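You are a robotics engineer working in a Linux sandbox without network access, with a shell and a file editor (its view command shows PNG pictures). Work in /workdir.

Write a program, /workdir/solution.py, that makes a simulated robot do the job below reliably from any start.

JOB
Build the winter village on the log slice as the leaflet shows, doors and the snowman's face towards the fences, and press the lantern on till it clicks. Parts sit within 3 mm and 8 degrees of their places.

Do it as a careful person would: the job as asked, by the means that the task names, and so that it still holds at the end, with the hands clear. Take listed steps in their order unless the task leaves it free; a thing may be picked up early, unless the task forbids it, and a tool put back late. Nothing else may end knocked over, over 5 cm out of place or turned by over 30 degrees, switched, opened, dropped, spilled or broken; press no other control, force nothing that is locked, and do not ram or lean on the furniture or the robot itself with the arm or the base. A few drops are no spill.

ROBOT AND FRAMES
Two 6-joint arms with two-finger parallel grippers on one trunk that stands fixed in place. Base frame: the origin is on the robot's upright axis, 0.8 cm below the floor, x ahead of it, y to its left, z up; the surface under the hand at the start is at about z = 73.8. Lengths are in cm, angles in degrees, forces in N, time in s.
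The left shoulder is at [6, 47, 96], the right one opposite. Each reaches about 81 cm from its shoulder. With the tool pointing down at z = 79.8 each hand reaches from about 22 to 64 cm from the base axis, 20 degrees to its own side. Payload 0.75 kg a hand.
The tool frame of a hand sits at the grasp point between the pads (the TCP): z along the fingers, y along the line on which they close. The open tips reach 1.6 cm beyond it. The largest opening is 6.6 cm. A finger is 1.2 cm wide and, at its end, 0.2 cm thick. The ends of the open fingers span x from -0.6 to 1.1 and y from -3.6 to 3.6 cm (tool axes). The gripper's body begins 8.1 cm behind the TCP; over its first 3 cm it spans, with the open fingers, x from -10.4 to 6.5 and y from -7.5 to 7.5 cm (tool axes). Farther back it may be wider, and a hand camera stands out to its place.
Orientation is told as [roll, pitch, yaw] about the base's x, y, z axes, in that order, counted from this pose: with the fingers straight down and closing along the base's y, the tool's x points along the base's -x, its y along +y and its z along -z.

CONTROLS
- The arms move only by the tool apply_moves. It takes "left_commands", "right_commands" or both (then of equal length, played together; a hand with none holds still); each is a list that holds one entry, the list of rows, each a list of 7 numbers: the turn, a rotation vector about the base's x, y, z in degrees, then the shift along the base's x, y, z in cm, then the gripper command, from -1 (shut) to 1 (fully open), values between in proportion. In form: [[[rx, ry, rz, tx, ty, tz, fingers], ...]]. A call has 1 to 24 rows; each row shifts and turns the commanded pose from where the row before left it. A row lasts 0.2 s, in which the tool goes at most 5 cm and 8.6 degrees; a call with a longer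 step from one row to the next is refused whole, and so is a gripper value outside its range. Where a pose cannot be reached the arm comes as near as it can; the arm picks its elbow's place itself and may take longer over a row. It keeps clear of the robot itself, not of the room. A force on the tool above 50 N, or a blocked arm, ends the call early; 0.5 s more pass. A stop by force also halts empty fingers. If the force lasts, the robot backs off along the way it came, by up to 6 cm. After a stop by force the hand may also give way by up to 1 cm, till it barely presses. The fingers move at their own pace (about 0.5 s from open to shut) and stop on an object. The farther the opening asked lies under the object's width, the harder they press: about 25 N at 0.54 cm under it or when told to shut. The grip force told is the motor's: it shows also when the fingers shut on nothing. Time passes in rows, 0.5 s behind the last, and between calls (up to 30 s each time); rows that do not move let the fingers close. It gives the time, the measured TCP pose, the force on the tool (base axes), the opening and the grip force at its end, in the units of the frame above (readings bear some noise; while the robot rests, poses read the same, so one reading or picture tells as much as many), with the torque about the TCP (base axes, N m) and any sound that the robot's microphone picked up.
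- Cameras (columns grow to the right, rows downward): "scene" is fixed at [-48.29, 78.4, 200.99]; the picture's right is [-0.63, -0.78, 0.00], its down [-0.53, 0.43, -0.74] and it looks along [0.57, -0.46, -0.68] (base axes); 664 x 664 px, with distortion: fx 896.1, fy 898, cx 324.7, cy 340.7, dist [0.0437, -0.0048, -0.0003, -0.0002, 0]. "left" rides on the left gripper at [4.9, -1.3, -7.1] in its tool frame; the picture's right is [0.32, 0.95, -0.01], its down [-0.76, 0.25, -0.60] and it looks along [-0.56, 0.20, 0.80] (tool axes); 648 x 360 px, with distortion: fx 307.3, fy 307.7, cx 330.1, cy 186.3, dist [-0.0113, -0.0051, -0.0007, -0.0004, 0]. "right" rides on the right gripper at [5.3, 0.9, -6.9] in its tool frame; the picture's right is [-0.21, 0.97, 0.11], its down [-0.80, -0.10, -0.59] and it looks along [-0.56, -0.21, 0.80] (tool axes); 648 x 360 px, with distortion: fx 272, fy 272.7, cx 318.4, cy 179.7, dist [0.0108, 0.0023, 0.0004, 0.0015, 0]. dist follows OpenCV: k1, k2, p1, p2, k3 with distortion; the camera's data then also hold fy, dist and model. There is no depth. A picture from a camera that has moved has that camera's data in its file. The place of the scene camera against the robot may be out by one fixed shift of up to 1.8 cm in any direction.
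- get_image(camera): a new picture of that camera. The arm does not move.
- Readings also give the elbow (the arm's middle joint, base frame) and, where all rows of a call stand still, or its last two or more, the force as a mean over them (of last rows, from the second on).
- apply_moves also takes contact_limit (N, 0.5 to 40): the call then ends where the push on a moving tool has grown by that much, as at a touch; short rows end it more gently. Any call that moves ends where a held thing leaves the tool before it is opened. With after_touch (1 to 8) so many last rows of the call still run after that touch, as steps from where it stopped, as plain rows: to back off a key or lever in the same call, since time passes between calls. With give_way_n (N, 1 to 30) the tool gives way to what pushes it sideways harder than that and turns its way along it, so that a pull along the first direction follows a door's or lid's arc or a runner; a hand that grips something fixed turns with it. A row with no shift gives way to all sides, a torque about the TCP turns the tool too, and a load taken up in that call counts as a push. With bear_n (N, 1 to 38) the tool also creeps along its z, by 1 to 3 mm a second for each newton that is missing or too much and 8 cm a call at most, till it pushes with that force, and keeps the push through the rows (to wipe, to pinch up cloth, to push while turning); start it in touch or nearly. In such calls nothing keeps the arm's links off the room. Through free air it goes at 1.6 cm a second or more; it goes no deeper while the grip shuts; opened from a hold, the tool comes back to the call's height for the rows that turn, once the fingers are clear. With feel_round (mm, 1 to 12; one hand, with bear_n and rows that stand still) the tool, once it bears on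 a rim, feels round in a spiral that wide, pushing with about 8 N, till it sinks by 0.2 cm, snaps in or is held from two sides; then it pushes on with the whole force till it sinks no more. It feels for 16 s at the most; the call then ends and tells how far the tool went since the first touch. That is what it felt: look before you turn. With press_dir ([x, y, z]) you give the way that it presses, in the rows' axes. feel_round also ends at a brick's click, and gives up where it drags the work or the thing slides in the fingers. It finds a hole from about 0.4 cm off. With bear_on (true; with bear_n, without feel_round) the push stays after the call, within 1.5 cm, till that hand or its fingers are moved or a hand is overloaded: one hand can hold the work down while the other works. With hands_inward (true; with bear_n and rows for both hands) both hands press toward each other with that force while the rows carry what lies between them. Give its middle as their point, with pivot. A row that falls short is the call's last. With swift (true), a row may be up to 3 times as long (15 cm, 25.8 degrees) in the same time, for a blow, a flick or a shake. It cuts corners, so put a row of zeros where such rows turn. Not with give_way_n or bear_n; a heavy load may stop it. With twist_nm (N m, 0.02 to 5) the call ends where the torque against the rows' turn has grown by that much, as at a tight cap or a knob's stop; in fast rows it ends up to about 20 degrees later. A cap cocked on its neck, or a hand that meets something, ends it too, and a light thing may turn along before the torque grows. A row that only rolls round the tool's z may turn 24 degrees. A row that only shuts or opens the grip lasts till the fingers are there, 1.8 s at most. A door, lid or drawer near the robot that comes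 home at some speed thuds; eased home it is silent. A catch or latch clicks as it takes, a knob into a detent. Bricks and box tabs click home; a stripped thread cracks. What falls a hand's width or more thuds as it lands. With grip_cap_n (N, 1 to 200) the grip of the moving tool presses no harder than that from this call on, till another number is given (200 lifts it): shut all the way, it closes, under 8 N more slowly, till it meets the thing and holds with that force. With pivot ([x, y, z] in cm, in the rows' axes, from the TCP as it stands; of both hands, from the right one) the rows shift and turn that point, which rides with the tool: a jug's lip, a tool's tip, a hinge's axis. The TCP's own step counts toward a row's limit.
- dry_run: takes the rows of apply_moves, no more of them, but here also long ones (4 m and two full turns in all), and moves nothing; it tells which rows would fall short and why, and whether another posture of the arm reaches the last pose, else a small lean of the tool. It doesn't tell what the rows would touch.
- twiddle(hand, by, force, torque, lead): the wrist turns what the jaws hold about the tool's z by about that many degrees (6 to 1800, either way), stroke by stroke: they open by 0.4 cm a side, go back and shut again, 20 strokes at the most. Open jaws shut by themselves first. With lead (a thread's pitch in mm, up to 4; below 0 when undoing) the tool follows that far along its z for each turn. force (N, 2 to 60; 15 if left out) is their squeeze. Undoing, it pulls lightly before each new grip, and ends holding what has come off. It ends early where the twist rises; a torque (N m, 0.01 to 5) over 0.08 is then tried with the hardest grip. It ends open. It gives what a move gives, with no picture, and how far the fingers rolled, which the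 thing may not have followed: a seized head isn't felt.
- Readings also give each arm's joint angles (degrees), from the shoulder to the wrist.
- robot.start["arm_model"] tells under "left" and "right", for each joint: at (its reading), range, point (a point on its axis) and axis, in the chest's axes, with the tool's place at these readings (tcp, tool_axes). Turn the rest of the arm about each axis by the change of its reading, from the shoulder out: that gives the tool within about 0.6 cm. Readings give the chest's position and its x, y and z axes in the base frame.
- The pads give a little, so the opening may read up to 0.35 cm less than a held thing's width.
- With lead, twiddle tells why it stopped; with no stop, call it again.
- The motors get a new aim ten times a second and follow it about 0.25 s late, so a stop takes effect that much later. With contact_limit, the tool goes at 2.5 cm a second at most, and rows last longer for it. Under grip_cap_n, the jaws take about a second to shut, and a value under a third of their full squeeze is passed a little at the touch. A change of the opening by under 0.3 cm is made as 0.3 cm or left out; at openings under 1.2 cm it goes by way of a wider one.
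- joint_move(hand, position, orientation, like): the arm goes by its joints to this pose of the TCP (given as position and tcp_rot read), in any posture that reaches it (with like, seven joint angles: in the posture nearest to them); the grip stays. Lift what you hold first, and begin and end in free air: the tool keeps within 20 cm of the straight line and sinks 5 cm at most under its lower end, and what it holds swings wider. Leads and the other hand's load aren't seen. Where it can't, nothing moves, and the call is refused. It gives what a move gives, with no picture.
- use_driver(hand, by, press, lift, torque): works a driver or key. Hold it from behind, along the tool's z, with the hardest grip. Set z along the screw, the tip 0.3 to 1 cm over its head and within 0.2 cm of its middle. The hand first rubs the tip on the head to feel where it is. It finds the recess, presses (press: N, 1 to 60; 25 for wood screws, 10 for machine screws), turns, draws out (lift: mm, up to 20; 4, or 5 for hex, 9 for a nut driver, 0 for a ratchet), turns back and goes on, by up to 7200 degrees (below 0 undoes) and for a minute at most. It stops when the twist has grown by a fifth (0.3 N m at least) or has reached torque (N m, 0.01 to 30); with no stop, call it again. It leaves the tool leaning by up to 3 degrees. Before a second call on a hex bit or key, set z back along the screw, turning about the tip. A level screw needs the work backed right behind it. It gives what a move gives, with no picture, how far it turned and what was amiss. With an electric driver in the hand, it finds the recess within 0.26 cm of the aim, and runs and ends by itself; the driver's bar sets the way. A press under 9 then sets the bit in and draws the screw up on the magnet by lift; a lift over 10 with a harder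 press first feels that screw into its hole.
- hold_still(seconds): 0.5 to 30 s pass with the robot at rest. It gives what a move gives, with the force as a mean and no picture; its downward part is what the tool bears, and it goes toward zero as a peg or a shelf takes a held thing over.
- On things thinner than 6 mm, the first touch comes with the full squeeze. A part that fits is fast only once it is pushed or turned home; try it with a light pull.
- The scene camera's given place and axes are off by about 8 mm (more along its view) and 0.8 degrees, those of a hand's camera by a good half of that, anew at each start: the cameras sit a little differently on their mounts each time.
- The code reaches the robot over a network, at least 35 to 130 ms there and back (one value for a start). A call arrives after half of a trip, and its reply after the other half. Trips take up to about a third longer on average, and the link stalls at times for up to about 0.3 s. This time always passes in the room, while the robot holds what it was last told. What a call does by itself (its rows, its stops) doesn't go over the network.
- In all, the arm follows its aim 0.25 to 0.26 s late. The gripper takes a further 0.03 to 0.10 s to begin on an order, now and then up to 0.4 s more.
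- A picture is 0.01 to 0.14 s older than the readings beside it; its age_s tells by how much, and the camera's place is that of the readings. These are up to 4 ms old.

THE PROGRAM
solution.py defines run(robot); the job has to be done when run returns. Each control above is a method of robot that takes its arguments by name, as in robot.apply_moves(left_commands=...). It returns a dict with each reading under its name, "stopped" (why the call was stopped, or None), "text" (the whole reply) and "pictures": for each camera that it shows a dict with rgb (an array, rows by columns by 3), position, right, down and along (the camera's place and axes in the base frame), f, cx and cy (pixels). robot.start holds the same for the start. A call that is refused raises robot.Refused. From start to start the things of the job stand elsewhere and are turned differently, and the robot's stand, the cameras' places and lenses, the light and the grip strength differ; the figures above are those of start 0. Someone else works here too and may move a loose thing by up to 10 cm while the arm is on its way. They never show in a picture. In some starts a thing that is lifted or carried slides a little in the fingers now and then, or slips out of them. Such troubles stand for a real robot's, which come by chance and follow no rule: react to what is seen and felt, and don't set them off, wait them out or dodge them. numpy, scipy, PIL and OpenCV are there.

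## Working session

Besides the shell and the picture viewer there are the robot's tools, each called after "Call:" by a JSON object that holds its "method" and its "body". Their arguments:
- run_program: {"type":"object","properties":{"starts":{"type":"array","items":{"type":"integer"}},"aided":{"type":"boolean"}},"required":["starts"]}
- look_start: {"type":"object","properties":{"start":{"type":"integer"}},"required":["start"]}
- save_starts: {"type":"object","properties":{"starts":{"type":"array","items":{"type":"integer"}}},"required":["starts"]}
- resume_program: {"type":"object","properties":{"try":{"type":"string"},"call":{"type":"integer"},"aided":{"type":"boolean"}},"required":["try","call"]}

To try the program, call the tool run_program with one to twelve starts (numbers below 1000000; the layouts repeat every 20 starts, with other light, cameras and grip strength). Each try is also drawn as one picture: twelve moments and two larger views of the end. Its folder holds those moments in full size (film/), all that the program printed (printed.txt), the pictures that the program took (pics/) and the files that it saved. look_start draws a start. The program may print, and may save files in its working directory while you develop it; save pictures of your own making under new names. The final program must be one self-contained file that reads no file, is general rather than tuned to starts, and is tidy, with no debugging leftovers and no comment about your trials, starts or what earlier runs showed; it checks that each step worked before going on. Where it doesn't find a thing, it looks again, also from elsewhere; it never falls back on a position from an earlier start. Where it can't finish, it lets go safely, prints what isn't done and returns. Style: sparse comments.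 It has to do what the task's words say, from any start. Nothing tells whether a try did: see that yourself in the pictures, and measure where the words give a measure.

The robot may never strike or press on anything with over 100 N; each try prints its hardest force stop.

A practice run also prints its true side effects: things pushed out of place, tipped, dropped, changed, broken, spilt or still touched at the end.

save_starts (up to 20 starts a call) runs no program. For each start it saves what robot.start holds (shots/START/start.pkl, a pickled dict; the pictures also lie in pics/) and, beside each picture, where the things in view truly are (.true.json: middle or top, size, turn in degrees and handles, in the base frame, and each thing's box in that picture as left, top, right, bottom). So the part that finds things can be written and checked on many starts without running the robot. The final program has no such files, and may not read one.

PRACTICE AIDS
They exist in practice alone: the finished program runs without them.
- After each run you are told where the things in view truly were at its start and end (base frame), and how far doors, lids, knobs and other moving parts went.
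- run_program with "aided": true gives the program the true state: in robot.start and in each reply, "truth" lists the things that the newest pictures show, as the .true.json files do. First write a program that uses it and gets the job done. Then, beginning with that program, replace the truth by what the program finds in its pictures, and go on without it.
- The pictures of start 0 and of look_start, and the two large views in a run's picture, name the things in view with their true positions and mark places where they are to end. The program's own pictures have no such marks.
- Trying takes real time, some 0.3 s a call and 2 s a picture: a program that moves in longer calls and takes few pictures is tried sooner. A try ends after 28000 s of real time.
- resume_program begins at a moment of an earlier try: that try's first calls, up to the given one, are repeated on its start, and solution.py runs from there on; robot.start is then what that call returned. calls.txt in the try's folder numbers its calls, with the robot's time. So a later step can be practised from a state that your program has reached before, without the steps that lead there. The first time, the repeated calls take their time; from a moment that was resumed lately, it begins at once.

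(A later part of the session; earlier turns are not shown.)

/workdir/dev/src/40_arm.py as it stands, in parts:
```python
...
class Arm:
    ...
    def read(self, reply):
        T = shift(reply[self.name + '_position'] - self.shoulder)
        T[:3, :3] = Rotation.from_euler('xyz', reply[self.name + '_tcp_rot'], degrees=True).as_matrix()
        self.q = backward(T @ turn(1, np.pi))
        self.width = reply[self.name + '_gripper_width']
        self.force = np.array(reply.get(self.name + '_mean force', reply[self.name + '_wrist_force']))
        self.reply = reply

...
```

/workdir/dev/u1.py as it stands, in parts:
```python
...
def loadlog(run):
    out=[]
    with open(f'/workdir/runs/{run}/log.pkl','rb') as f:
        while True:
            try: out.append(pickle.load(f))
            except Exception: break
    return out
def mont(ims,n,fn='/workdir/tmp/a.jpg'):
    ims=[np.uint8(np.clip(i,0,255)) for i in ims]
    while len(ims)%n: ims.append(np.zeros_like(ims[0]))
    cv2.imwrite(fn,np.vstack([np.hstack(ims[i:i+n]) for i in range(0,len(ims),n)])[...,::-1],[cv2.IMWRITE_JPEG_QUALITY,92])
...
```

```bash
cd /workdir && head -c 14000 runs/010_start2/notes.txt
```

```text
  24    36    2 left 9 [-0.01 -0.17  0.53 -1.26 -0.15 -2.58] [43.58 11.83 76.36] -86.36
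  48    74    3 right 9 [-0.41  0.02  0.06  0.3   1.3   2.58] [43.86 12.07 76.36] -85.89
  93   142    6   found cottage 1.58 [ 53.99 -15.15  73.91]
  93   142    6    front cottage lead 0.39 0.42
  93   142    6   found blue roof 2.18 [48.27 34.04 73.91]
  93   142    7   found brown roof 1.94 [ 45.1  -16.25  73.98]
  93   142    7   found spire 2.20 [ 45.33 -25.54  74.02]
  93   142    7   found tower 1.31 [34.72 41.67 73.84]
  93   142    7    front tower lead 0.58 0.63
  93   142    8   found church 1.62 [58.03 31.12 73.9 ]
  93   142    8    front church lead 0.53 0.54
  93   142    8   found snowman body 1.95 [ 38.47 -21.31  73.97]
  93   142    8   found snowman head 1.61 [ 36.51 -15.47  73.93]
  93   142    8    front snowman head lead 0.00 0.20
 105   168   12   search snowman head 4 1.57 (array([ 36.53, -15.48,  73.9 ]), np.float64(0.9999992394850151))
 105   168   12    front snowman head lead 0.00 0.20
 105   168   12   found fence 1.97 [ 30.58 -14.42  74.07]
 105   168   13   found fence 1.97 [ 30.58 -14.41  74.07]
 105   168   13   found spruce 1.73 [48.36 44.15 73.98]
 105   168   13   found spruce 1.49 [58.66 40.32 73.94]
 105   168   13   found fir 1.45 [39.13 44.44 73.95]
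 105   168   13   found fir 1.30 [ 54.41 -23.68  73.96]
 105   168   14   found lamp post 1.72 [40.58 34.67 73.1 ]
 105   168   14   found lantern 1.70 [31.05 -3.2  73.93]
 105   168   14   found hat 1.97 [ 31.78 -21.35  74.02]
 105   168   14 PLAN fence left cost 5.17 grip 0 lean -20.00 
 109   184   14    track fence met 0.84 score 0.65 [ 0.01  0.09 -0.19  0.93 -1.29  0.  ]
 111   185   14    track fence met 0.88 score 0.66 [ 0.14  0.16 -0.01 -0.   -0.4   0.14]
 113   187   14    track fence met 0.80 score 0.57 [ 0.07  0.07  0.12 -0.08  0.18  0.11]
 115   189   14   gripped 0.48 miss [ 1.55 -3.57  5.94] [ -2.49   6.09 -13.77]
 118   191   14    hold met 0.67 slid 0.69 [-0.49  0.44  0.15 -0.27  0.57 -0.1 ] [-0.43 -0.25 -0.28  0.02  0.28 -0.41]
 120   195   14    hold met 0.66 slid 0.59 [-0.39  0.38  0.1  -0.32  0.5  -0.14] [ 0.29 -0.94  0.11 -0.15 -0.3  -0.78]
 120   195   14    slice 0.77 [-0.    0.01 -0.03 -0.34 -0.82  0.2 ]
 122   196   14    hold met 0.71 slid 0.71 [-0.5   0.35 -0.   -0.3   0.58 -0.2 ] [-0.17 -0.21 -0.26  0.08  0.16 -0.42]
 122   196   14    slice 0.80 [-0.01  0.01  0.07  0.1  -0.04  0.15]
 124   198   14    hold met 0.71 slid 0.73 [-0.53  0.36 -0.   -0.28  0.58 -0.21] [-0.11 -0.13  0.1   0.14 -0.05 -0.35]
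 124   198   14    slice 0.79 [ 0.01 -0.01  0.08  0.19  0.06  0.22]
 124   198   14   at mouth [-0.79 -1.39  3.77] way [1. 1.] [ 0.04  0.22 -0.  ]
 125   201   14   slid in [ 0.26  0.39 -5.26] [-1.6  4.   5.7]
 126   204   14   down [ 0.6   0.93 -0.06] [ 6.  -2.6 -1.4]
 126   204   14  RESULT fence True attempt 0
 133   217   15    slice 0.88 [-0.12 -0.08 -0.13 -0.06  0.34 -0.85]
 133   217   15    track fence met 0.64 score 0.64 [ 0.65  0.27  0.65 -0.15  0.21  0.07]
 133   217   15   sits fence [0.38 0.8  0.01] tilt 0.48 turned 0.39
 133   217   15 PLAN fence right cost 2.30 grip 0 lean 15.00 
 136   224   15    track fence met 0.00 score 0.00 [0. 0. 0. 0. 0. 0.]
 149   249   16   search fence 16 0.35 (array([ 38.21, -19.96,  76.76]), np.float64(0.0009747711031822217))
 195   321   17   found fence 1.53 [32.84 33.8  73.96]
 195   321   17   sits fence [-253.06  -12.33  -15.12] tilt 0.28 turned 55.74
 195   321   17 PLAN fence left cost 0.05 grip 0 lean 0.00 
 197   327   17    track fence met 0.62 score 1.83 [-0.27  0.19 -0.04  0.21 -0.51  0.21]
 199   328   17    track fence met 0.66 score 1.61 [-0.04  0.07 -0.02 -0.27 -0.04  0.26]
 201   330   17    track fence met 0.66 score 1.47 [ 0.02  0.04  0.07 -0.03 -0.04  0.09]
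 202   331   17   gripped 0.48 miss [-0.16 -1.51 -0.71] [ 0.46 -1.69 -0.22]
 205   333   17    hold met 0.62 slid 0.61 [ 0.35  0.32 -0.24 -0.33  0.28 -0.06] [-0.02 -2.14  0.64 -2.14  0.15  0.38]
 207   338   18    hold met 0.62 slid 0.58 [ 0.6   0.24 -0.11 -0.35 -0.01 -0.12] [ 0.45 -0.45  0.15 -0.04 -0.44 -0.32]
 207   338   18    slice 0.78 [ 0.08  0.07  0.02 -0.   -0.97  0.22]
 209   340   18    hold met 0.62 slid 0.62 [ 0.59  0.19 -0.05 -0.36 -0.06 -0.18] [-0.04 -0.02  0.04  0.03 -0.02 -0.14]
 209   340   18    slice 0.74 [0.   0.03 0.04 0.1  0.21 0.03]
 211   342   18    hold met 0.64 slid 0.63 [ 0.6   0.2  -0.05 -0.36 -0.07 -0.21] [-0.04 -0.08 -0.03 -0.    0.01 -0.12]
 211   342   18    slice 0.81 [-0.01 -0.04  0.01  0.16  0.03  0.49]
 211   342   18   at mouth [-0.11  0.38  3.68] way [1. 1.] [0.19 0.15 0.02]
 212   344   18   slid in [ 0.37  0.26 -4.  ] [-3.2  2.3  4. ]
 213   348   18   down [0.45 0.3  0.21] [  8.1 -10.3  -3.9]
 213   348   18  RESULT fence True attempt 0
 220   361   18    slice 0.91 [ 0.    0.01  0.16  0.26  0.03 -0.42]
 220   361   18    track fence met 0.66 score 0.80 [ 0.39  0.15  0.19  0.15  0.45 -0.05]
 220   361   18   sits fence [0.01 0.49 0.16] tilt 0.25 turned 0.29
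 220   361   18 PLAN cottage right cost 3.02 grip 0 lean -10.00 
 223   370   18    track cottage met 0.87 score 2.22 [-0.06  0.76  0.13 -0.27  0.63 -0.02]
 225   372   18    track cottage met 0.85 score 2.00 [ 0.31  0.42 -0.27 -0.37 -0.11 -0.05]
 227   373   18    track cottage met 0.85 score 1.90 [ 0.31 -0.03 -0.09 -0.13 -0.07 -0.29]
 228   375   18   gripped 3.10 miss [-0.19  0.64  0.18] [0.67 0.52 1.53]
 231   377   18    hold met 0.69 slid 0.70 [-0.21  0.16 -0.2  -0.05 -0.68 -0.26] [ 0.79 -1.88  0.26 -1.02 -0.56 -0.38]
 233   379   18    hold met 0.53 slid 0.74 [ 0.19  0.05 -0.23 -0.08 -0.89 -0.34] [ 1.26 -3.31  0.27 -1.18 -0.5  -1.69]
 233   379   18   SLID
 233   379   18    slice 0.79 [ 0.05  0.02  0.29 -0.38  1.12 -0.21]
 235   381   18    hold met 0.76 slid 0.74 [ 0.1  -0.    0.06  0.01 -0.05 -0.11] [-0.01  0.02 -0.02 -0.01  0.    0.09]
 235   381   18    slice 0.78 [-0.02 -0.   -0.04 -0.05 -0.27  0.09]
 237   382   18    hold met 0.75 slid 0.75 [ 0.11  0.    0.06  0.01 -0.05 -0.08] [-0.03  0.03 -0.04  0.    0.01  0.09]
 237   382   18    slice 0.80 [ 0.01 -0.01  0.14 -0.11 -0.25 -0.02]
 237   382   18   at mouth [0.61 0.65 4.94] way [ 1. -1.] [ 0.22  0.2  -0.3 ]
 238   386   18   slid in [-2.33 -1.8  -1.41] [-4.2 -4.7  4.6]
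 239   391   18   wiggled [-3.43  1.59  0.29] [15.3 17.6 -2.1]
 241   392   18    hold met 0.78 slid 0.74 [ 0.14  0.01  0.07  0.02 -0.06 -0.09] [-0.26  2.15  0.01  1.29  0.12  0.62]
 241   392   18    slice 0.84 [-0.    0.01 -0.11  0.19  0.23  0.06]
 243   394   18    hold met 0.77 slid 0.75 [ 0.11 -0.    0.03  0.01 -0.03 -0.06] [-0.04  0.04  0.01  0.02  0.02  0.01]
 243   394   18    slice 0.67 [ 0.03  0.01  0.03 -0.09  0.06 -0.15]
 245   395   19    hold met 0.76 slid 0.75 [ 0.1   0.02  0.02  0.02 -0.03 -0.06] [-0.05 -0.02  0.01 -0.01  0.02  0.03]
 245   395   19    slice 0.67 [ 0.01 -0.01  0.14 -0.59  0.07 -0.33]
 245   395   19   at mouth [-1.72  0.64 10.73] way [ 1. -1.] [ 0.3  -0.07 -0.18]
 246   399   19   slid in [-0.59  1.58  0.22] [7.6 9.8 9.8]
 247   405   19   wiggled [-5.12  0.43 -0.53] [10.3 14.5 -3.3]
 249   406   19    hold met 0.85 slid 0.84 [ 0.04  0.1  -0.01  0.07 -0.    0.06] [-0.08  0.12  0.06  0.24  0.03  0.21]
 249   406   19    slice 0.77 [-0.03  0.01  0.13  1.11 -0.1   0.34]
 251   408   19    hold met 0.84 slid 0.85 [-0.01  0.26 -0.04  0.24  0.03  0.16] [-0.09 -0.05  0.02  0.07  0.04  0.1 ]
 251   408   19    slice 0.81 [-0.   -0.01  0.01  0.05  0.01 -0.05]
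 253   409   19    hold met 0.86 slid 0.83 [-0.09  0.62  0.04  0.57  0.06  0.21] [-0.   -0.41 -0.05 -0.27 -0.01  0.09]
 253   409   19    slice 0.78 [-0.   -0.01  0.   -0.08  0.    0.13]
 253   409   19   at mouth [-2.09  1.24  9.11] way [ 1. -1.] [ 0.52  0.02 -0.18]
 254   413   19   slid in [ 1.29 -3.93 -6.39] [-10.1 -10.4   2. ]
 255   416   19   down [ 0.5  -1.6  -0.23] [-18.  -20.1   4.6]
 255   416   19  RESULT cottage True attempt 2
 262   428   19    slice 0.85 [ 0.04 -0.   -0.27  0.11 -0.67 -0.02]
 262   428   19    track cottage met 0.74 score 1.44 [-0.72  0.49  0.2   1.39  0.62 -0.03]
 262   428   19   sits cottage [-0.01 -0.17 -0.27] tilt 0.67 turned 0.01
 262   428   19 PLAN church left cost 0.51 grip 0 lean 10.00 
 265   437   19    track church met 0.83 score 1.51 [ 0.01  0.29 -0.15 -0.1   0.5   0.22]
 267   439   19    track church met 0.83 score 1.42 [ 0.03  0.13 -0.   -0.1   0.09 -0.11]
 269   440   19    track church met 0.83 score 1.40 [ 0.    0.05 -0.05 -0.05 -0.09  0.03]
 271   443   19   gripped 3.50 miss [-2.27  0.09 -0.91] [ 0.23 -1.06  0.88]
 274   445   19    hold met 0.84 slid 0.82 [ 0.37  0.06 -0.11 -0.08  0.07 -0.27] [-0.   -0.03  0.01  0.04 -0.01 -0.16]
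 276   449   19    hold met 0.70 slid 0.70 [ 0.32  0.12 -0.09 -0.05  0.11 -0.26] [-0.03 -0.39  0.08 -0.13  0.06  0.2 ]
 276   449   19    slice 0.74 [-0.05  0.03 -0.16  0.62  0.69  0.06]
 278   451   19    hold met 0.68 slid 0.66 [ 0.28  0.16 -0.11 -0.03  0.14 -0.25] [-0.05 -0.34 -0.11 -0.11  0.08  0.26]
 278   451   19    slice 0.83 [-0.01  0.01  0.02  0.04  0.01 -0.1 ]
 280   452   19    hold met 0.68 slid 0.67 [ 0.27  0.17 -0.13 -0.01  0.14 -0.23] [ 0.07 -0.33  0.06 -0.07 -0.02  0.23]
 280   452   19    slice 0.82 [-0.04 -0.03  0.02  0.    0.03 -0.05]
 280   452   19   at mouth [-0.15 -1.22  4.2 ] way [-1.  1.] [0.18 0.09 0.17]
 281   455   19   slid in [ 0.8   0.32 -2.46] [-9.8  5.4  4.6]
 282   460   19   wiggled [ 0.88  0.46 -3.69] [-13.8  10.3  -0.4]
 283   463   19   down [ 0.82  0.96 -0.16] [ 13.8 -10.5  -2.3]
 283   463   19  RESULT church True attempt 0
 289   471   19    slice 0.87 [ 0.06  0.   -0.22  0.83  0.32 -0.12]
 289   471   20    track church met 0.74 score 1.25 [ 0.1  -0.11  0.13 -0.6   0.37 -0.38]
 289   471   20   sits church [ 0.41  0.39 -0.54] tilt 0.35 turned 0.09
 289   471   20 PLAN tower left cost 2.25 grip 1 lean -5.00 
 291   476   20    track tower met 0.74 score 2.08 [-0.11  0.07 -0.28 -0.02 -0.32 -0.1 ]
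 293   477   20    track tower met 0.79 score 1.96 [ 0.01  0.02 -0.01  0.05  0.02 -0.08]
 295   479   20    track tower met 0.77 score 2.01 [ 0.04  0.01  0.08  0.09 -0.02 -0.18]
 296   480   20   gripped 2.69 miss [ 0.98  0.34 -0.18] [1.01 0.78 0.01]
 299   483   20    hold met 0.71 slid 0.72 [-0.28  0.2   0.21  0.47  0.66  0.12] [-0.14  0.11 -0.04  0.06  0.18  0.12]
 301   486   20    hold met 0.69 slid 0.70 [-0.34  0.23  0.29  0.47  0.65  0.1 ] [ 0.02  0.03  0.08  0.   -0.06  0.01]
 301   486   20    slice 0.83 [-0.    0.04  0.02  0.18 -0.33  0.21]
 303   488   20    hold met 0.72 slid 0.72 [-0.33  0.25  0.28  0.49  0.62  0.11] [ 0.01  0.    0.03 -0.01 -0.02  0.04]
 303   488   20    slice 0.84 [-0.04  0.03  0.    0.02 -0.07  0.04]
 305   490   20    hold met 0.72 slid 0.71 [-0.32  0.25  0.3   0.49  0.6   0.11] [ 0.03  0.03  0.03  0.03 -0.05  0.05]
 305   490   20    slice 0.83 [-0.02  0.01 -0.01  0.04 -0.06  0.06]
 305   490   20   at mouth [-0.1  -0.44  4.93] way [1. 1.] [-0.02 -0.2   0.06]
 306   493   20   slid in [ 0.32  0.29 -1.79] [-4.6  2.4  4.4]
 307   498   20   wiggled [-1.23  0.55 -1.48] [13.1 -9.  -2. ]
 309   500   20    hold met 0.72 slid 0.72 [-0.28  0.24  0.32  0.46  0.52  0.13] [-0.01 -0.01  0.   -0.04  0.01  0.04]
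 309   500   20    slice 0.81 [ 0.05 -0.04 -0.01 -0.32  0.41  0.15]
 311   501   20    hold met 0.72 slid 0.72 [-0.27  0.22  0.29  0.45  0.52  0.12] [-0.03 -0.01 -0.03 -0.01  0.04 -0.02]
 311   501   20    slice 0.80 [-0.04  0.02  0.03  0.08 -0.23 -0.08]
 313   503   20    hold met 0.72 slid 0.71 [-0.26  0.22  0.28  0.44  0.51  0.13] [-0.    0.   -0.01  0.01  0.   -0.01]
 313   503   20    slice 0.82 [-0.01  0.02  0.01  0.11 -0.16 -0.01]
 313   503   20   at mouth [-0.3  -0.92  3.09] way [1. 1.] [0.12 0.21 0.2 ]
 314   506   20   slid in [ 2.65  3.43 -0.65] [-2.8  3.2  7.5]
 316   512   20   wiggled [ 0.99  2.93 -0.65] [ 0.83  0.12 -3.39]
 318   514   20    hold met 0.72 slid 0.72 [-0.25  0.2   0.25  0.41  0.49  0.12] [-0.    0.01 -0.02 -0.05  0.02  0.08]
 318   514   20    slice 0.85 [ 0.04 -0.05 -0.01  0.13  0.2   0.04]
 320   516   20    hold met 0.72 slid 0.73 [-0.25  0.2   0.24  0.41  0.5   0.11] [-0.03  0.02  0.02 -0.02  0.05  0.05]
 320   516   20    slice 0.85 [-0.04  0.03 -0.    0.   -0.11 -0.16]
 322   517   20    hold met 0.71 slid 0.71 [-0.25  0.19  0.21  0.39  0.51  0.13] [-0.03 -0.01 -0.03 -0.01  0.05 -0.08]
 322   517   20    slice 0.83 [ 0.01  0.01 -0.02 -0.11  0.03 -0.06]
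 322   517   20   at mouth [ 0.59 -0.37  5.43] way [ 1. -1.] [-0.24  0.    0.09]
 323   521   20   slid in [ 0.02 -0.3  -5.56] [ 4.7 -2.5  3.4]
 324   523   20   down [ 0.67  0.13 -1.59] [-14.    8.7   3.3]
 324   523   20  RESULT tower True attempt 2
 330   534   20    slice 0.87 [ 0.03 -0.09 -0.01 -0.21  0.36 -0.09]
 330   534   20    track tower met 0.74 score 0.64 [0.35 0.1  0.26 0.33 0.1  0.18]
 330   534   20   sits tower [ 0.59  0.46 -1.41] tilt 0.06 turned 0.11
 330   534   21 PLAN brown roof right cost 2.83 grip 1 lean -15.00 
 333   542   21    track brown roof met 0.96 score 1.56 [-0.06  0.09 -0.02 -0.31  0.19 -0.43]
 335   543   21    track brown roof met 0.97 score 1.44 [-0.09  0.03  0.01  0.14 -0.03  0.01]
 337   545   21    track brown roof met 0.98 score 1.58 [-0.05 -0.03 -0.   -0.02 -0.07 -0.17]
 339   548   21   gripped 4.75 miss [ 0.48  0.22 -1.97] [-0.76  0.57  0.54]
 342   550   21    hold met 0.95 slid 0.95 [-0.19  0.    0.19  0.3  -0.13  0.03] [-0.04  0.02 -0.    0.01  0.01 -0.01]
 345   557   21    hold met 0.94 slid 0.95 [-0.25 -0.07  0.2   0.29 -0.07  0.01] [-0.03 -0.1   0.   -0.02  0.06 -0.01]
 345   557   21    slice 0.85 [-0.01  0.06  0.1  -0.2  -0.29  0.24]
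 347   559   21    hold met 0.95 slid 0.94 [-0.27 -0.1   0.19  0.29 -0.04  0.01] [-0.02 -0.08  0.   -0.01  0.04 -0.02]
 347   559   21    slice 0.86 [ 0.    0.03 -0.05  0.07 -0.23  0.02]
 349   560   21    hold met 0.95 slid 0.95 [-0.32 -0.13  0.17  0.28 -0.02  0.  ] [-0.1  -0.06 -0.03  0.    0.04 -0.04]
 349   560   21    slice 0.86 [ 0.03 -0.02 -0.05  0.02 -0.32 -0.2 ]
 349   560   21   at mouth [0.62 1.
```

View /workdir/runs/010_start2/film.png

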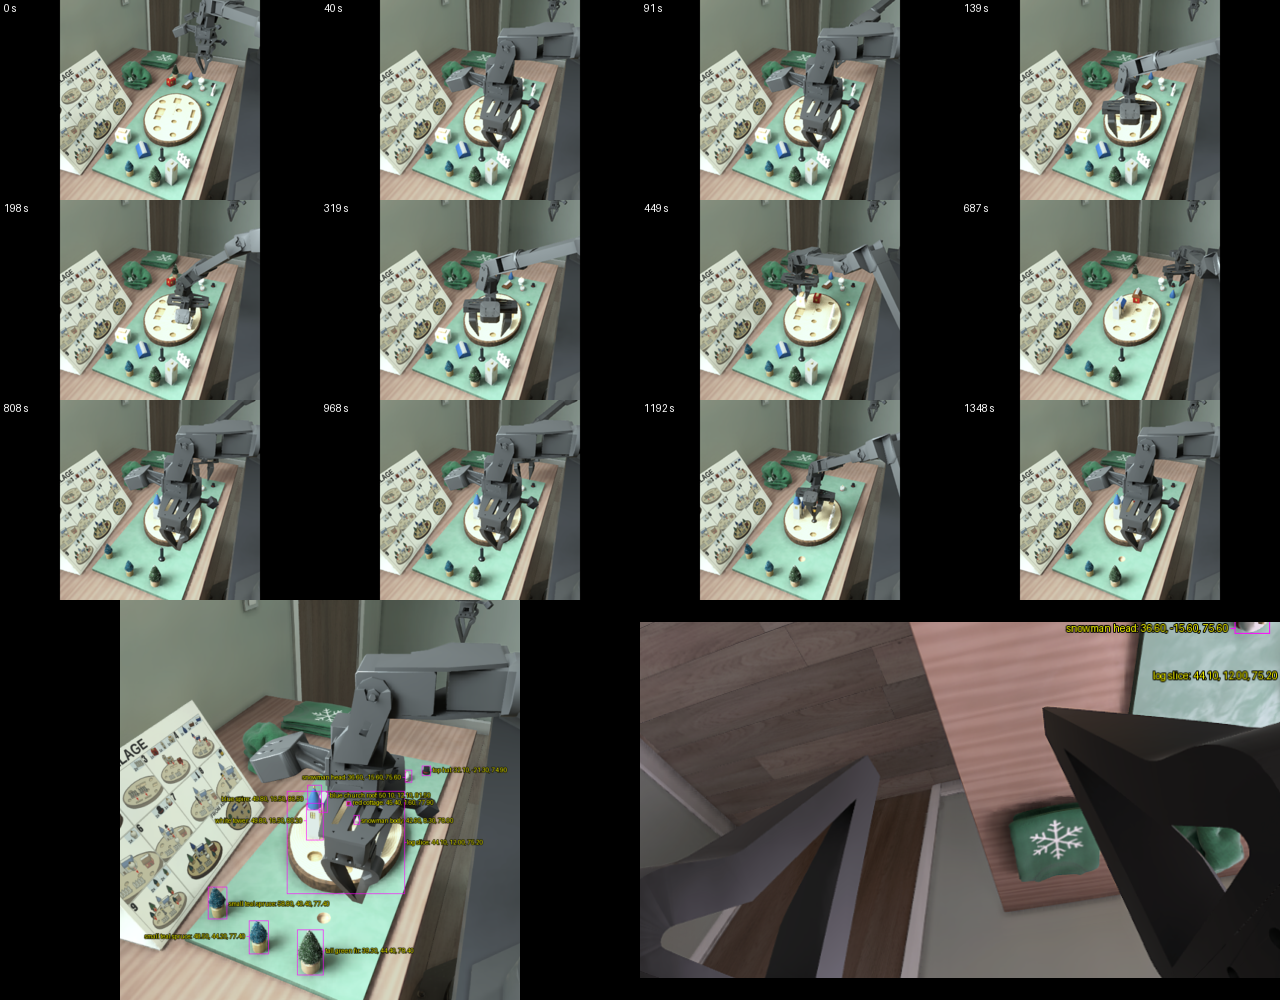

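```bash
cd /workdir && tail -c +14000 runs/010_start2/notes.txt | grep -v -e 'hold met' -e ' slice 0' | cut -c1-150 | head -150
```

```text
.01 4.13] way [-1. -1.] [-0.07 -0.1   0.12]
 350   563   21   slid in [-0.89 -0.38 -1.69] [3.4 2.8 4.6]
 351   569   21   wiggled [-0.48  1.19 -3.89] [14.2 22.9 -4.8]
 352   572   21   down [-2.39  4.14  6.79] [ 5.8  9.7 10.1]
 358   576   21   at mouth [0.46 0.32 5.24] way [-1. -1.] [ 0.    0.03 -0.12]
 359   580   21   slid in [-2.3  -0.94 -0.93] [3.5 5.2 9.6]
 360   586   21   wiggled [-0.15  0.07 -4.2 ] [ 4.2  8.7 -5.1]
 361   589   21   down [ 0.21  0.88 -0.71] [-6.9 -8.2  7. ]
 361   589   21  RESULT brown roof True attempt 1
 367   599   21    track brown roof met 0.82 score 1.05 [-0.07  0.44 -0.25 -0.14  0.47  0.59]
 367   599   21   sits brown roof [-0.27  0.77 -0.12] tilt 0.23 turned 0.16
 367   599   21 PLAN blue roof left cost 0.13 grip 0 lean 0.00 
 370   607   21    track blue roof met 0.92 score 1.93 [-0.18  0.06 -0.13  0.3  -0.07 -0.12]
 372   608   21    track blue roof met 0.92 score 1.84 [-0.04  0.03 -0.03 -0.06  0.01  0.2 ]
 374   610   21    track blue roof met 0.93 score 1.89 [ 0.02  0.03 -0.01  0.05 -0.   -0.06]
 375   612   21   gripped 4.32 miss [-0.15  0.82 -0.68] [-0.66  1.13 -1.03]
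 385   623   22   at mouth [0.75 0.33 6.08] way [-1.  1.] [-0.29  0.1  -0.28]
 386   627   22   slid in [-0.53  0.96 -5.79] [10.1 -9.7  7.8]
 387   629   22   down [-0.4  -0.66  0.7 ] [ 17.5 -13.   -2.6]
 387   629   22  RESULT blue roof True attempt 0
 394   642   22    track blue roof met 0.88 score 1.69 [ 0.63  0.32 -0.23  0.58 -0.21 -1.29]
 394   642   22   sits blue roof [-0.15 -0.1  -0.6 ] tilt 0.51 turned 0.10
 394   642   22 PLAN spire right cost 6.72 grip 0 lean 0.00 rest
 397   651   22    track spire met 0.81 score 1.39 [-0.14  0.19  0.03  0.6   0.51  0.13]
 399   653   22    track spire met 0.85 score 1.76 [-0.29  0.33 -0.9  -0.11  0.02  0.12]
 401   654   22    track spire met 0.86 score 1.69 [-0.25  0.33  1.02 -0.01  0.07  0.61]
 403   657   22   gripped 2.76 miss [-1.36  0.98  1.38] [0.16 1.26 0.55]
 417   678   22    track spire met 0.89 score 1.81 [ 0.76 -0.32 -1.44  0.73  0.29 -1.35]
 417   678   22   sits spire [ 257.61 -214.34 -101.29] tilt 0.66 turned 0.00
 417   678   22 PLAN spire left cost 1.82 grip 0 lean 15.00 
 420   687   23    track spire met 0.68 score 1.67 [-0.31  0.1  -0.25  1.72 -1.48  0.27]
 422   689   23    track spire met 0.79 score 1.70 [-0.59  0.09 -0.37 -0.47  0.03  1.  ]
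 424   690   23    track spire met 0.78 score 1.67 [-0.3  -0.1  -0.97 -0.2  -0.03  0.33]
 425   692   23   gripped 2.78 miss [-0.84 -0.3   0.68] [-1.    0.61  0.48]
 434   703   23   at mouth [-0.48 -0.64  4.21] way [0.16 0.99] [0.62 0.03 0.01]
 435   705   23   slid in [1.27 0.76 0.17] [-0.1 -1.1 11.3]
 437   711   23   wiggled [-0.32  0.45 -0.1 ] [ 13.94 -11.58   0.24]
 443   715   23   at mouth [-1.18 -1.31  2.53] way [0.16 0.99] [ 0.01  0.24 -0.06]
 444   718   23   slid in [-1.12  1.12 -2.81] [ 1.6 -1.6  4.3]
 445   719   23   down [-0.49  0.58 -0.4 ] [ 3.2 -2.7  5.1]
 445   719   23  RESULT spire True attempt 1
 452   732   23    track spire met 0.76 score 1.89 [-0.51 -0.28 -1.14 -0.63 -0.32 -0.6 ]
 452   732   23   sits spire [-0.22 -0.08 -1.  ] tilt 0.78 turned 0.00
 452   732   23 PLAN snowman body right cost 8.24 grip 0 lean 30.00 
 456   742   23    track snowman body met 0.76 score 1.37 [-0.13 -0.04 -0.5   0.33 -0.23 -0.49]
 458   744   23    track snowman body met 0.74 score 1.13 [-0.13 -0.07  0.94 -0.07 -0.01 -0.07]
 460   745   23    track snowman body met 0.76 score 0.89 [-0.07  0.02 -0.1  -0.2   0.01 -0.09]
 461   747   23   gripped 3.31 miss [-1.21  0.18 -0.93] [-0.82 -0.1   0.02]
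 467   756   24   SLID
 471   759   24   SLID
 471   759   24   at mouth [-0.51 -1.46  3.32] way [-0.13 -0.99] [-0.87  6.19 -0.6 ]
 473   768   24   slid in [ 0.13  0.31 -1.24] [3.7 5.  4.2]
 474   773   24   wiggled [-2.04  0.52 -0.25] [ -9.3 -20.8   4.5]
 480   778   24   at mouth [-0.53  0.78  5.23] way [-0.13 -0.99] [ 0.21  0.26 -0.25]
 481   781   24   slid in [ 0.31  0.71 -4.93] [ 7.9 12.5  1.4]
 482   784   24   down [-0.44  0.97 -0.47] [-11.6 -24.3   6.6]
 482   784   24  RESULT snowman body True attempt 1
 489   799   24    track snowman body met 0.74 score 1.37 [-0.03  2.35  0.26 -1.5  -0.46 -0.49]
 489   799   24   sits snowman body [-0.09 -0.56 -0.95] tilt 1.89 turned 0.00
 489   799   24 PLAN snowman head right cost 4.19 grip 0 lean 25.00 
 492   808   24    track snowman head met 0.70 score 0.98 [-0.09 -0.07 -0.51 -0.08  0.42  0.26]
 494   810   24    track snowman head met 0.69 score 0.45 [-0.24  0.01  0.91  0.15 -0.3   0.21]
 506   828   26   search snowman head 16 1.37 (array([ 36.53, -15.45,  73.94]), np.float64(0.9999995465103122))
 506   828   26    front snowman head lead 0.00 0.20
 517   851   30   search snowman head 4 1.43 (array([ 36.54, -15.46,  73.9 ]), np.float64(0.999999272843174))
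 517   851   30    front snowman head lead 0.00 0.20
 517   851   30   sits snowman head [232.32 -76.72 -56.84] tilt 0.10 turned 85.37
 517   851   30 PLAN snowman head right cost 4.20 grip 0 lean 25.00 
 520   861   30    track snowman head met 0.69 score 1.00 [-0.07 -0.11 -0.97 -0.13  0.13  0.4 ]
 522   863   30    track snowman head met 0.68 score 0.48 [-0.19  0.01  0.7   0.09 -0.38  0.37]
 534   881   32   search snowman head 16 1.47 (array([ 36.51, -15.47,  73.94]), np.float64(0.9999997924339832))
 534   881   32    front snowman head lead 0.00 0.20
 545   904   35   search snowman head 4 1.50 (array([ 36.53, -15.48,  73.93]), np.float64(0.9999996136123588))
 545   904   35    front snowman head lead 0.00 0.20
 545   904   36   sits snowman head [232.5  -76.8  -56.58] tilt 0.06 turned 84.83
 545   904   36 PLAN snowman head right cost 4.21 grip 0 lean 25.00 
 548   915   36    track snowman head met 0.70 score 0.98 [-0.08 -0.05 -0.34  0.17  0.42  0.17]
 550   916   36    track snowman head met 0.71 score 0.53 [-0.2   0.02  1.15 -0.04 -0.32  0.19]
 552   918   36    track snowman head met 0.68 score 0.00 [-0.18  0.02  0.84  0.05 -0.25  0.33]
 564   936   38   search snowman head 16 1.38 (array([ 36.56, -15.44,  73.94]), np.float64(0.9999999586828507))
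 564   936   38    front snowman head lead 0.00 0.20
 575   959   41   search snowman head 4 1.56 (array([ 36.57, -15.44,  73.92]), np.float64(0.9999999769996901))
 575   959   41    front snowman head lead 0.00 0.20
 575   959   41   sits snowman head [232.2  -76.4  -56.51] tilt 0.06 turned 88.47
 575   959   41 PLAN snowman head right cost 4.21 grip 0 lean 25.00 
 578   970   41    track snowman head met 0.71 score 1.01 [-0.09 -0.07 -0.79 -0.26  0.1   0.3 ]
 580   972   41    track snowman head met 0.71 score 0.46 [-0.24  0.1   1.05  0.17 -0.11  0.  ]
 592   990   44   search snowman head 16 1.41 (array([ 36.57, -15.43,  73.93]), np.float64(0.9999999516302662))
 592   990   44    front snowman head lead 0.00 0.20
 603  1013   47   search snowman head 4 1.42 (array([ 36.56, -15.43,  73.91]), np.float64(0.9999996992477851))
 603  1013   47    front snowman head lead 0.00 0.20
 603  1013   47   sits snowman head [232.05 -76.48 -56.64] tilt 0.13 turned 79.03
 603  1013   47 UNFINISHED the snowman head does not go into its place
 603  1013   47 PLAN lamp post left cost 0.05 grip 0 lean 0.00 
 607  1027   47    track lamp post met 0.69 score 2.11 [ 0.06 -0.14  0.62  0.54 -0.26  0.11]
 609  1029   47    track lamp post met 0.73 score 2.44 [ 0.03  0.06  0.69 -0.17  0.06  0.08]
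 611  1030   48    track lamp post met 0.77 score 2.41 [-0.03  0.14  0.19 -0.06  0.01  0.27]
 612  1032   48   gripped 1.06 miss [-0.28 -0.84 -1.34] [-0.39 -0.91 -1.02]
 622  1043   48   at mouth [0.13 1.18 5.51] way [0.25 0.97] [-0.16 -0.33 -0.24]
 623  1047   48   slid in [ 0.5   0.36 -0.36] [ 3.6 -3.4 13.9]
 624  1052   48   wiggled [-0.02  0.53 -3.44] [12.5 -8.6 -3.7]
 625  1054   48   down [0.   0.94 0.26] [10.  -7.2 -1. ]
 625  1054   48  RESULT lamp post True attempt 0
 631  1064   48    track lamp post met 0.73 score 1.12 [-0.03  0.31  2.06 -0.93 -0.66 -1.13]
 631  1064   48   sits lamp post [ 0.59 -0.04 -0.87] tilt 0.09 turned 0.00
 631  1064   48 PLAN lantern left cost 0.72 grip 0 lean 5.00 
 633  1068   48    track lantern met 0.80 score 1.21 [ 0.07  0.12 -0.23  1.16 -1.12 -0.44]
 635  1070   48    track lantern met 0.79 score 1.60 [-0.03  0.22 -0.19  0.13 -0.18 -0.09]
 637  1071   48    track lantern met 0.74 score 1.50 [-0.11  0.22 -0.29  0.   -0.06 -0.02]
 639  1074   48   gripped 1.51 miss [ 2.22 -0.26  1.49] [-0.62  3.48 -0.72]
 649  1085   48   at mouth [0.91 0.04 6.29] way [0.25 0.97] [-0.12 -0.04  0.03]
 650  1088   48   slid in [-2.02  0.72 -5.23] [-3.1  3.2  3.1]
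 651  1089   48   down [-0.07  1.4  -0.5 ] [ 1.8 -1.3  5.6]
 652  1090   48   press [-0.07  1.63 -1.4 ] [0.06 0.05] [ 0.71 -0.6  10.94] 1.51
 653  1092   48   press [ 0.21  1.32 -1.4 ] [0.05 0.15] [ 2.9  -2.31 12.32] 1.51
 654  1093   49   press [-0.06  0.8  -1.41] [0.05 0.15] [ 6.36 -4.83 16.45] 1.51
 655  1095   49   press [ 0.05  0.33 -1.43] [-0.05  0.04] [ 1.89 -1.11 16.77] 1.51
 656  1096   49   press [-0.94 -1.43 -3.3 ] [-0.16  0.14] [ 6.39 -4.86 20.13] 1.51
 657  1097   49   press [-0.94 -1.41 -3.4 ] [-0.04 -0.05] [-0.48  0.57 20.4 ] 1.51
 658  1099   49   press [-1.47 -2.2  -4.4 ] [-0.05 -0.05] [-3.77  3.91 21.35] 1.51
 659  1100   49   press [-1.99 -2.61 -6.61] [-0.24 -0.35] [ 1.36 -0.63 22.95] 1.49
 660  1101   49   press [-1.87 -2.25 -8.9 ] [-0.43 -0.46] [ 0.93 -0.37 23.07] 1.49
 661  1103   49   press [ -2.35  -2.45 -12.49] [-0.43 -0.56] [ 1.21 -0.92 22.82] 1.49
 662  1104   49   press [ -4.02  -1.84 -21.39] [-0.53 -0.66] [ 4.94 -3.27 18.33] 1.18
 663  1105   49   press [ -3.66  -1.42 -21.69] [-0.93 -0.96] [ 0.42  1.33 21.44] 1.18
 664  1107   49   press [ -2.32  -0.67 -23.83] [-0.83 -0.86] [ 6.34 -4.03 24.15] 1.15
 665  1108   49   press [ -2.22  -0.78 -25.03] [-0.25 -0.34] [ 1.61  0.37 23.4 ] 1.10
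 671  1113   49   at mouth [-0.78 -1.68  5.14] way [0.25 0.97] [ 0.15  0.22 -0.23]
 672  1116   49   slid in [ 0.11 -0.73 -3.28] [ 1.4 -2.3  3. ]
 673  1117   49   down [1.19 1.79 0.27] [-1.6 -0.3  3.7]
 674  1118   49   press [-1.36 -0.28 -4.58] [0.63 0.59] [-7.44  6.78  1.32] 1.10
 675  1120   49   press [-1.7  -0.06 -6.28] [-0.15 -0.23] [-2.27  1.89  3.28] 1.10
 676  1121   49   press [-2.27 -0.49 -9.7 ] [-0.25 -0.23] [-0.44  0.47  3.14] 1.10
 677  1122   49   press [ -2.52  -0.81 -13.78] [-0.54 -0.44] [-0.79  0.4   3.13] 1.10
 678  1124   49   press [ -1.98  -0.49 -15.27] [-0.54 -0.54] [ 1.89 -1.39  3.79] 1.10
 679  1125   49   press [ -2.25  -0.71 -18.07] [-0.45 -0.43] [ 2.69 -1.19  5.19] 1.10
 680  1127   49   press [ -2.1   -0.99 -21.06] [-0.55 -0.53] [ 3.58 -1.07  4.38] 1.10
 681  1128   49   press [ -2.28  -1.04 -24.54] [-0.55 -0.53] [ 4.67 -2.32  5.47] 1.10
 682  1129   49   press [ -2.17  -0.8  -24.64] [-0.37 -0.22] [-0.72  3.33  8.91] 1.10
 683  1131   49   press [ -1.92  -0.6  -24.73] [-0.38 -0.12] [ 3.31 -0.67 12.01] 1.10
 684  1132   49   press [ -1.69  -0.2  -24.63] [-0.28 -0.12] [-1.87  4.64 15.96] 1.10
 685  1133   49   press [ -1.64  -0.13 -24.62] [-0.28 -0.02] [ 3.5   0.47 18.99] 1.10
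 686  1135   49   press [ -1.6   -0.13 -24.7 ] [-0.17 -0.11] [-0.93  4.18 20.7 ] 1.10
 687  1136   49   press [ -1.4   -0.13 -24.8 ] [-0.07 -0.11] [ 2.95  0.83 23.44] 1.10
 693  1141   49   at mouth [-2.48 -0.09  4.47] way [ 0.97 -0.25] [ 0.01  0.11 -0.05]
 694  1144   49   slid in [ 0.83 -1.49 -4.35] [-3.5  3.6  2.2]
 695  1145   49   down [ 1.84 -0.59 -0.02] [ 1.2 -1.4  3.2]
 696  1146   49   press [-0.8  -1.1  -4.51] [-0.06 -0.06] [-2.16  1.57  2.05] 1.10
 697  1148   49   press [-1.62 -1.18 -6.8 ] [-0.26 -0.25] [ 1.35 -2.11  3.8 ] 1.10
 698  1149   49   press [ -2.61  -2.04 -10.3 ] [-0.26 -0.35] [-0.41 -0.31  3.16] 1.10
```

```bash
cd /workdir && grep -h SAYS runs/010_*/notes.txt | cut -c1-250 | head -20; tail -n 22 runs/010_start2/notes.txt | cut -c1-160; python3 - <<'E'
exec(open('dev/u1.py').read())
L=loadlog('010_start2')
for i in (651,655,656): print(i,L[i][0],L[i][2].keys(), L[i][2]['text'][-600:])
for i in (648,666,670):
    print(i,L[i][0],[(t['name'],t['centre'],t['foot_top_z']) for t in L[i][2].get('truth',[]) if 'lan' in t['name'] or 'post' in t['name'] or 'log' in t['name']])
E
```

```text
 746  1210   49   press [ -2.05  -0.31 -22.89] [-0.55 -0.53] [ 2.31 -0.43  4.31] 1.08
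 747  1212   49   press [ -1.75  -0.71 -24.48] [-0.36 -0.42] [1.04 0.35 4.15] 1.08
 748  1213   49   press [ -1.96  -0.73 -26.06] [-0.26 -0.42] [ 4.64 -1.88  8.33] 1.08
 749  1214   49   press [ -1.91  -0.5  -26.19] [-0.26 -0.52] [ 6.08 -2.95 12.86] 1.08
 750  1216   49   press [ -1.98  -0.41 -26.29] [-0.37 -0.23] [ 7.39 -3.54 18.58] 1.08
 751  1217   49   press [ -1.88  -0.32 -26.29] [-0.28 -0.02] [ 0.4   2.8  19.58] 1.08
 752  1218   49   press [ -1.88  -0.41 -26.39] [-0.28 -0.02] [-3.63  7.08 19.1 ] 1.08
 753  1220   49   press [ -1.78  -0.32 -26.49] [-0.28 -0.02] [ 1.64  2.79 24.14] 1.08
 766  1245   50   search lantern 16 0.23 (array([39.55, 22.79, 78.11]), np.float64(-0.7113348376855579))
 812  1319   52   found lantern 0.00 False
 812  1319   53   found lantern 0.15 [47.93 43.83 75.85]
 823  1341   53   search lantern 4 0.11 (array([48.83, 43.89, 74.64]), np.float64(0.06570443041616))
 823  1341   54   found lantern 0.00 False
 823  1341   54 UNFINISHED the lantern cannot be found
 823  1341   54 PLAN fir left cost inf grip 0 lean -5.00 
 823  1341   54 UNFINISHED the fir cannot be brought to its place
 823  1341   55 PLAN fir left cost inf grip 0 lean -5.00 
 823  1341   55 UNFINISHED the fir cannot be brought to its place
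 823  1341   55 PLAN spruce left cost inf grip 0 lean -5.00 
 823  1341   55 UNFINISHED the spruce cannot be brought to its place
 823  1341   55 PLAN spruce left cost inf grip 0 lean -5.00 
 823  1341   55 UNFINISHED the spruce cannot be brought to its place
651 apply_moves dict_keys(['stopped', 'text', 'time_s', 'left_position', 'left_tcp_rot', 'left_wrist_force', 'left_ft_torque', 'left_gripper_width', 'left_finger_force', 'left_joint angles', 'left_elbow', 'right_position', 'right_tcp_rot', 'right_wrist_force', 'right_ft_torque', 'right_gripper_width', 'right_finger_force', 'right_joint angles', 'right_elbow', "left joints allow a turn about the tool's z of", 'chest position', 'chest axes', 'truth', 'pictures']) ft_gripper_width: 1.51
left_finger_force: 27.5
left_joint angles: [41.9, 34.6, 0.0, 82.5, -5.2, 66.6, 135.3]
left_elbow: [22.3, 32.29, 117.31]
right_position: [30.46, -49.99, 104.09]
right_tcp_rot: [-0.4, -1.6, 2.8]
right_wrist_force: [8.9, -0.4, 2.8]
right_ft_torque: [-0.1, -0.27, 0.01]
right_gripper_width: 6.6
right_finger_force: 0.1
right_joint angles: [-6.8, -22.3, 0.0, 116.0, -0.2, 84.7, -9.6]
right_elbow: [0.19, -46.29, 126.0]
left joints allow a turn about the tool's z of: [310.0, -40.0]
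chest position: [-0.0, -0.01, 95.99]
chest axes: [[1.0, 0.0, 0.0], [0.0, 1.0, 0.0], [0.0, 0.0, 1.0]]
655 apply_moves dict_keys(['stopped', 'text', 'time_s', 'left_position', 'left_tcp_rot', 'left_wrist_force', 'left_mean force', 'left_ft_torque', 'left_gripper_width', 'left_finger_force', 'left_joint angles', 'left_elbow', 'right_position', 'right_tcp_rot', 'right_wrist_force', 'right_mean force', 'right_ft_torque', 'right_gripper_width', 'right_finger_force', 'right_joint angles', 'right_elbow', "left joints allow a turn about the tool's z of", 'chest position', 'chest axes', 'truth', 'pictures']) oint angles: [42.1, 34.6, 0.0, 82.7, -5.4, 66.4, 135.9]
left_elbow: [22.3, 32.29, 117.31]
right_position: [30.46, -49.99, 104.09]
right_tcp_rot: [-0.4, -1.6, 2.8]
right_wrist_force: [9.7, -0.7, 2.2]
right_mean force: [8.88, -0.25, 2.56]
right_ft_torque: [-0.12, -0.27, 0.0]
right_gripper_width: 6.6
right_finger_force: 0.1
right_joint angles: [-6.8, -22.3, 0.0, 116.1, -0.2, 84.7, -9.6]
right_elbow: [0.19, -46.29, 126.0]
left joints allow a turn about the tool's z of: [310.0, -40.0]
chest position: [-0.02, -0.02, 95.99]
chest axes: [[1.0, 0.0, 0.0002], [0.0, 1.0, 0.0001], [-0.0002, -0.0001, 1.0]]
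656 apply_moves dict_keys(['stopped', 'text', 'time_s', 'left_position', 'left_tcp_rot', 'left_wrist_force', 'left_mean force', 'left_ft_torque', 'left_gripper_width', 'left_finger_force', 'left_joint angles', 'left_elbow', 'right_position', 'right_tcp_rot', 'right_wrist_force', 'right_mean force', 'right_ft_torque', 'right_gripper_width', 'right_finger_force', 'right_joint angles', 'right_elbow', "left joints allow a turn about the tool's z of", 'chest position', 'chest axes', 'truth', 'pictures']) joint angles: [42.1, 34.5, 0.0, 83.3, -5.2, 66.1, 135.2]
left_elbow: [22.3, 32.29, 117.31]
right_position: [30.46, -49.99, 104.09]
right_tcp_rot: [-0.4, -1.6, 2.8]
right_wrist_force: [9.1, 0.5, 2.6]
right_mean force: [9.09, -0.11, 2.71]
right_ft_torque: [-0.09, -0.29, 0.0]
right_gripper_width: 6.6
right_finger_force: 0.0
right_joint angles: [-6.8, -22.3, 0.0, 116.1, -0.2, 84.7, -9.6]
right_elbow: [0.19, -46.29, 126.0]
left joints allow a turn about the tool's z of: [310.0, -40.0]
chest position: [-0.02, -0.02, 95.99]
chest axes: [[1.0, 0.0, 0.0003], [0.0, 1.0, 0.0001], [-0.0003, -0.0001, 1.0]]
648 apply_moves [('log slice', [44.1, 12.0, 75.2], [74.0, 76.4]), ('lamp post', [42.3, 16.4, 78.9], [75.6, 82.2])]
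666 apply_moves [('log slice', [44.1, 12.0, 75.2], [74.0, 76.4]), ('lamp post', [42.1, 16.2, 85.3], [82.0, 88.7])]
670 apply_moves [('log slice', [44.1, 12.0, 75.2], [74.0, 76.4]), ('lamp post', [42.1, 16.2, 82.7], [79.4, 86.0])]
```

```bash
cd /workdir && ls runs/010_start2 runs/010_start2/film; ls runs/010_start2/pics | wc -l; du -sh runs/010_start2; sed -n 648,660p runs/010_start2/calls.txt | cut -c1-200
```

```text
runs/010_start2:
calls.txt
film
film.png
log.pkl
notes.txt
pics
printed.txt
solution.py

runs/010_start2/film:
00_0s.png
01_40s.png
02_91s.png
03_139s.png
04_198s.png
05_319s.png
06_449s.png
07_687s.png
08_808s.png
09_968s.png
10_1192s.png
11_1348s.png
598
290M	runs/010_start2
648 1085.0 s apply_moves
649 1085.0 s get_image
650 1088.0 s apply_moves
651 1089.2 s apply_moves
652 1090.5 s apply_moves
653 1091.9 s apply_moves
654 1093.2 s apply_moves
655 1094.6 s apply_moves
656 1095.9 s apply_moves
657 1097.3 s apply_moves
658 1098.6 s apply_moves
659 1100.0 s apply_moves
660 1101.4 s apply_moves
```

```bash
cd /workdir && python3 - <<'E'
exec(open('dev/u1.py').read())
L=loadlog('010_start2')
keys=set()
for l in L:
    if isinstance(l[2],dict): keys|=set(l[2].keys())
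print(keys)
print(L[656][2]['text'][:400])
ims=[]
for i in (631,645,649,667,671,757):
    for j in range(i,i+3):
        if L[j][0]=='get_image':
            p=list(L[j][2]['pictures'].values())[0]; ims.append(255*(p['rgb']/255.)**.7); print(j,[(t['name'],t['centre'],t['foot_top_z']) for t in L[j][2].get('truth',[]) if 'lan' in t['name'] or 'post' in t['name'] or 'log' in t['name']]); break
mont(ims,2)
E
```

```text
{'left_finger_force', 'right_ft_torque', 'right_elbow', 'left_elbow', 'right_wrist_force', 'left_position', 'left_ft_torque', 'right_position', 'right_finger_force', 'chest axes', "left joints allow a turn about the tool's z of", 'left_mean force', 'time_s', 'arm_model', "right joints allow a turn about the tool's z of", 'taken', 'stopped', 'truth', 'text', 'right_mean force', 'right_tcp_rot', 'left_tcp_rot', 'left_wrist_force', 'left_gripper_width', 'right_joint angles', 'chest position', 'right_gripper_width', 'pictures', 'left_joint angles'}
time_s: 1095.9
left_position: [42.07, 16.64, 83.48]
left_tcp_rot: [-0.5, -6.1, 90.9]
left_wrist_force: [6.0, -5.4, 20.0]
left_mean force: [6.39, -4.86, 20.13]
left_ft_torque: [0.08, 0.01, 0.01]
left_gripper_width: 1.51
left_finger_force: 27.4
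left_joint angles: [42.1, 34.5, 0.0, 83.3, -5.2, 66.1, 135.2]
left_elbow: [22.3, 32.29, 117.31]
right_position: [30.46, -49.99, 104.09]
right_tcp_rot: [-0.4,
631 [('log slice', [44.1, 12.0, 75.2], [74.0, 76.4]), ('lamp post', [42.3, 16.4, 78.9], [75.6, 82.2])]
645 [('log slice', [44.1, 12.0, 75.2], [74.0, 76.4]), ('lamp post', [42.3, 16.4, 78.9], [75.6, 82.2])]
649 [('log slice', [44.1, 12.0, 75.2], [74.0, 76.4]), ('lamp post', [42.3, 16.4, 78.9], [75.6, 82.2])]
667 [('log slice', [44.1, 12.0, 75.2], [74.0, 76.4]), ('lamp post', [42.1, 16.2, 85.4], [82.0, 88.7])]
671 [('log slice', [44.1, 12.0, 75.2], [74.0, 76.4]), ('lamp post', [42.1, 16.2, 82.7], [79.4, 86.0])]
758 [('log slice', [44.1, 12.0, 75.2], [74.0, 76.4]), ('lamp post', [42.2, 16.3, 78.9], [75.6, 82.2])]
```

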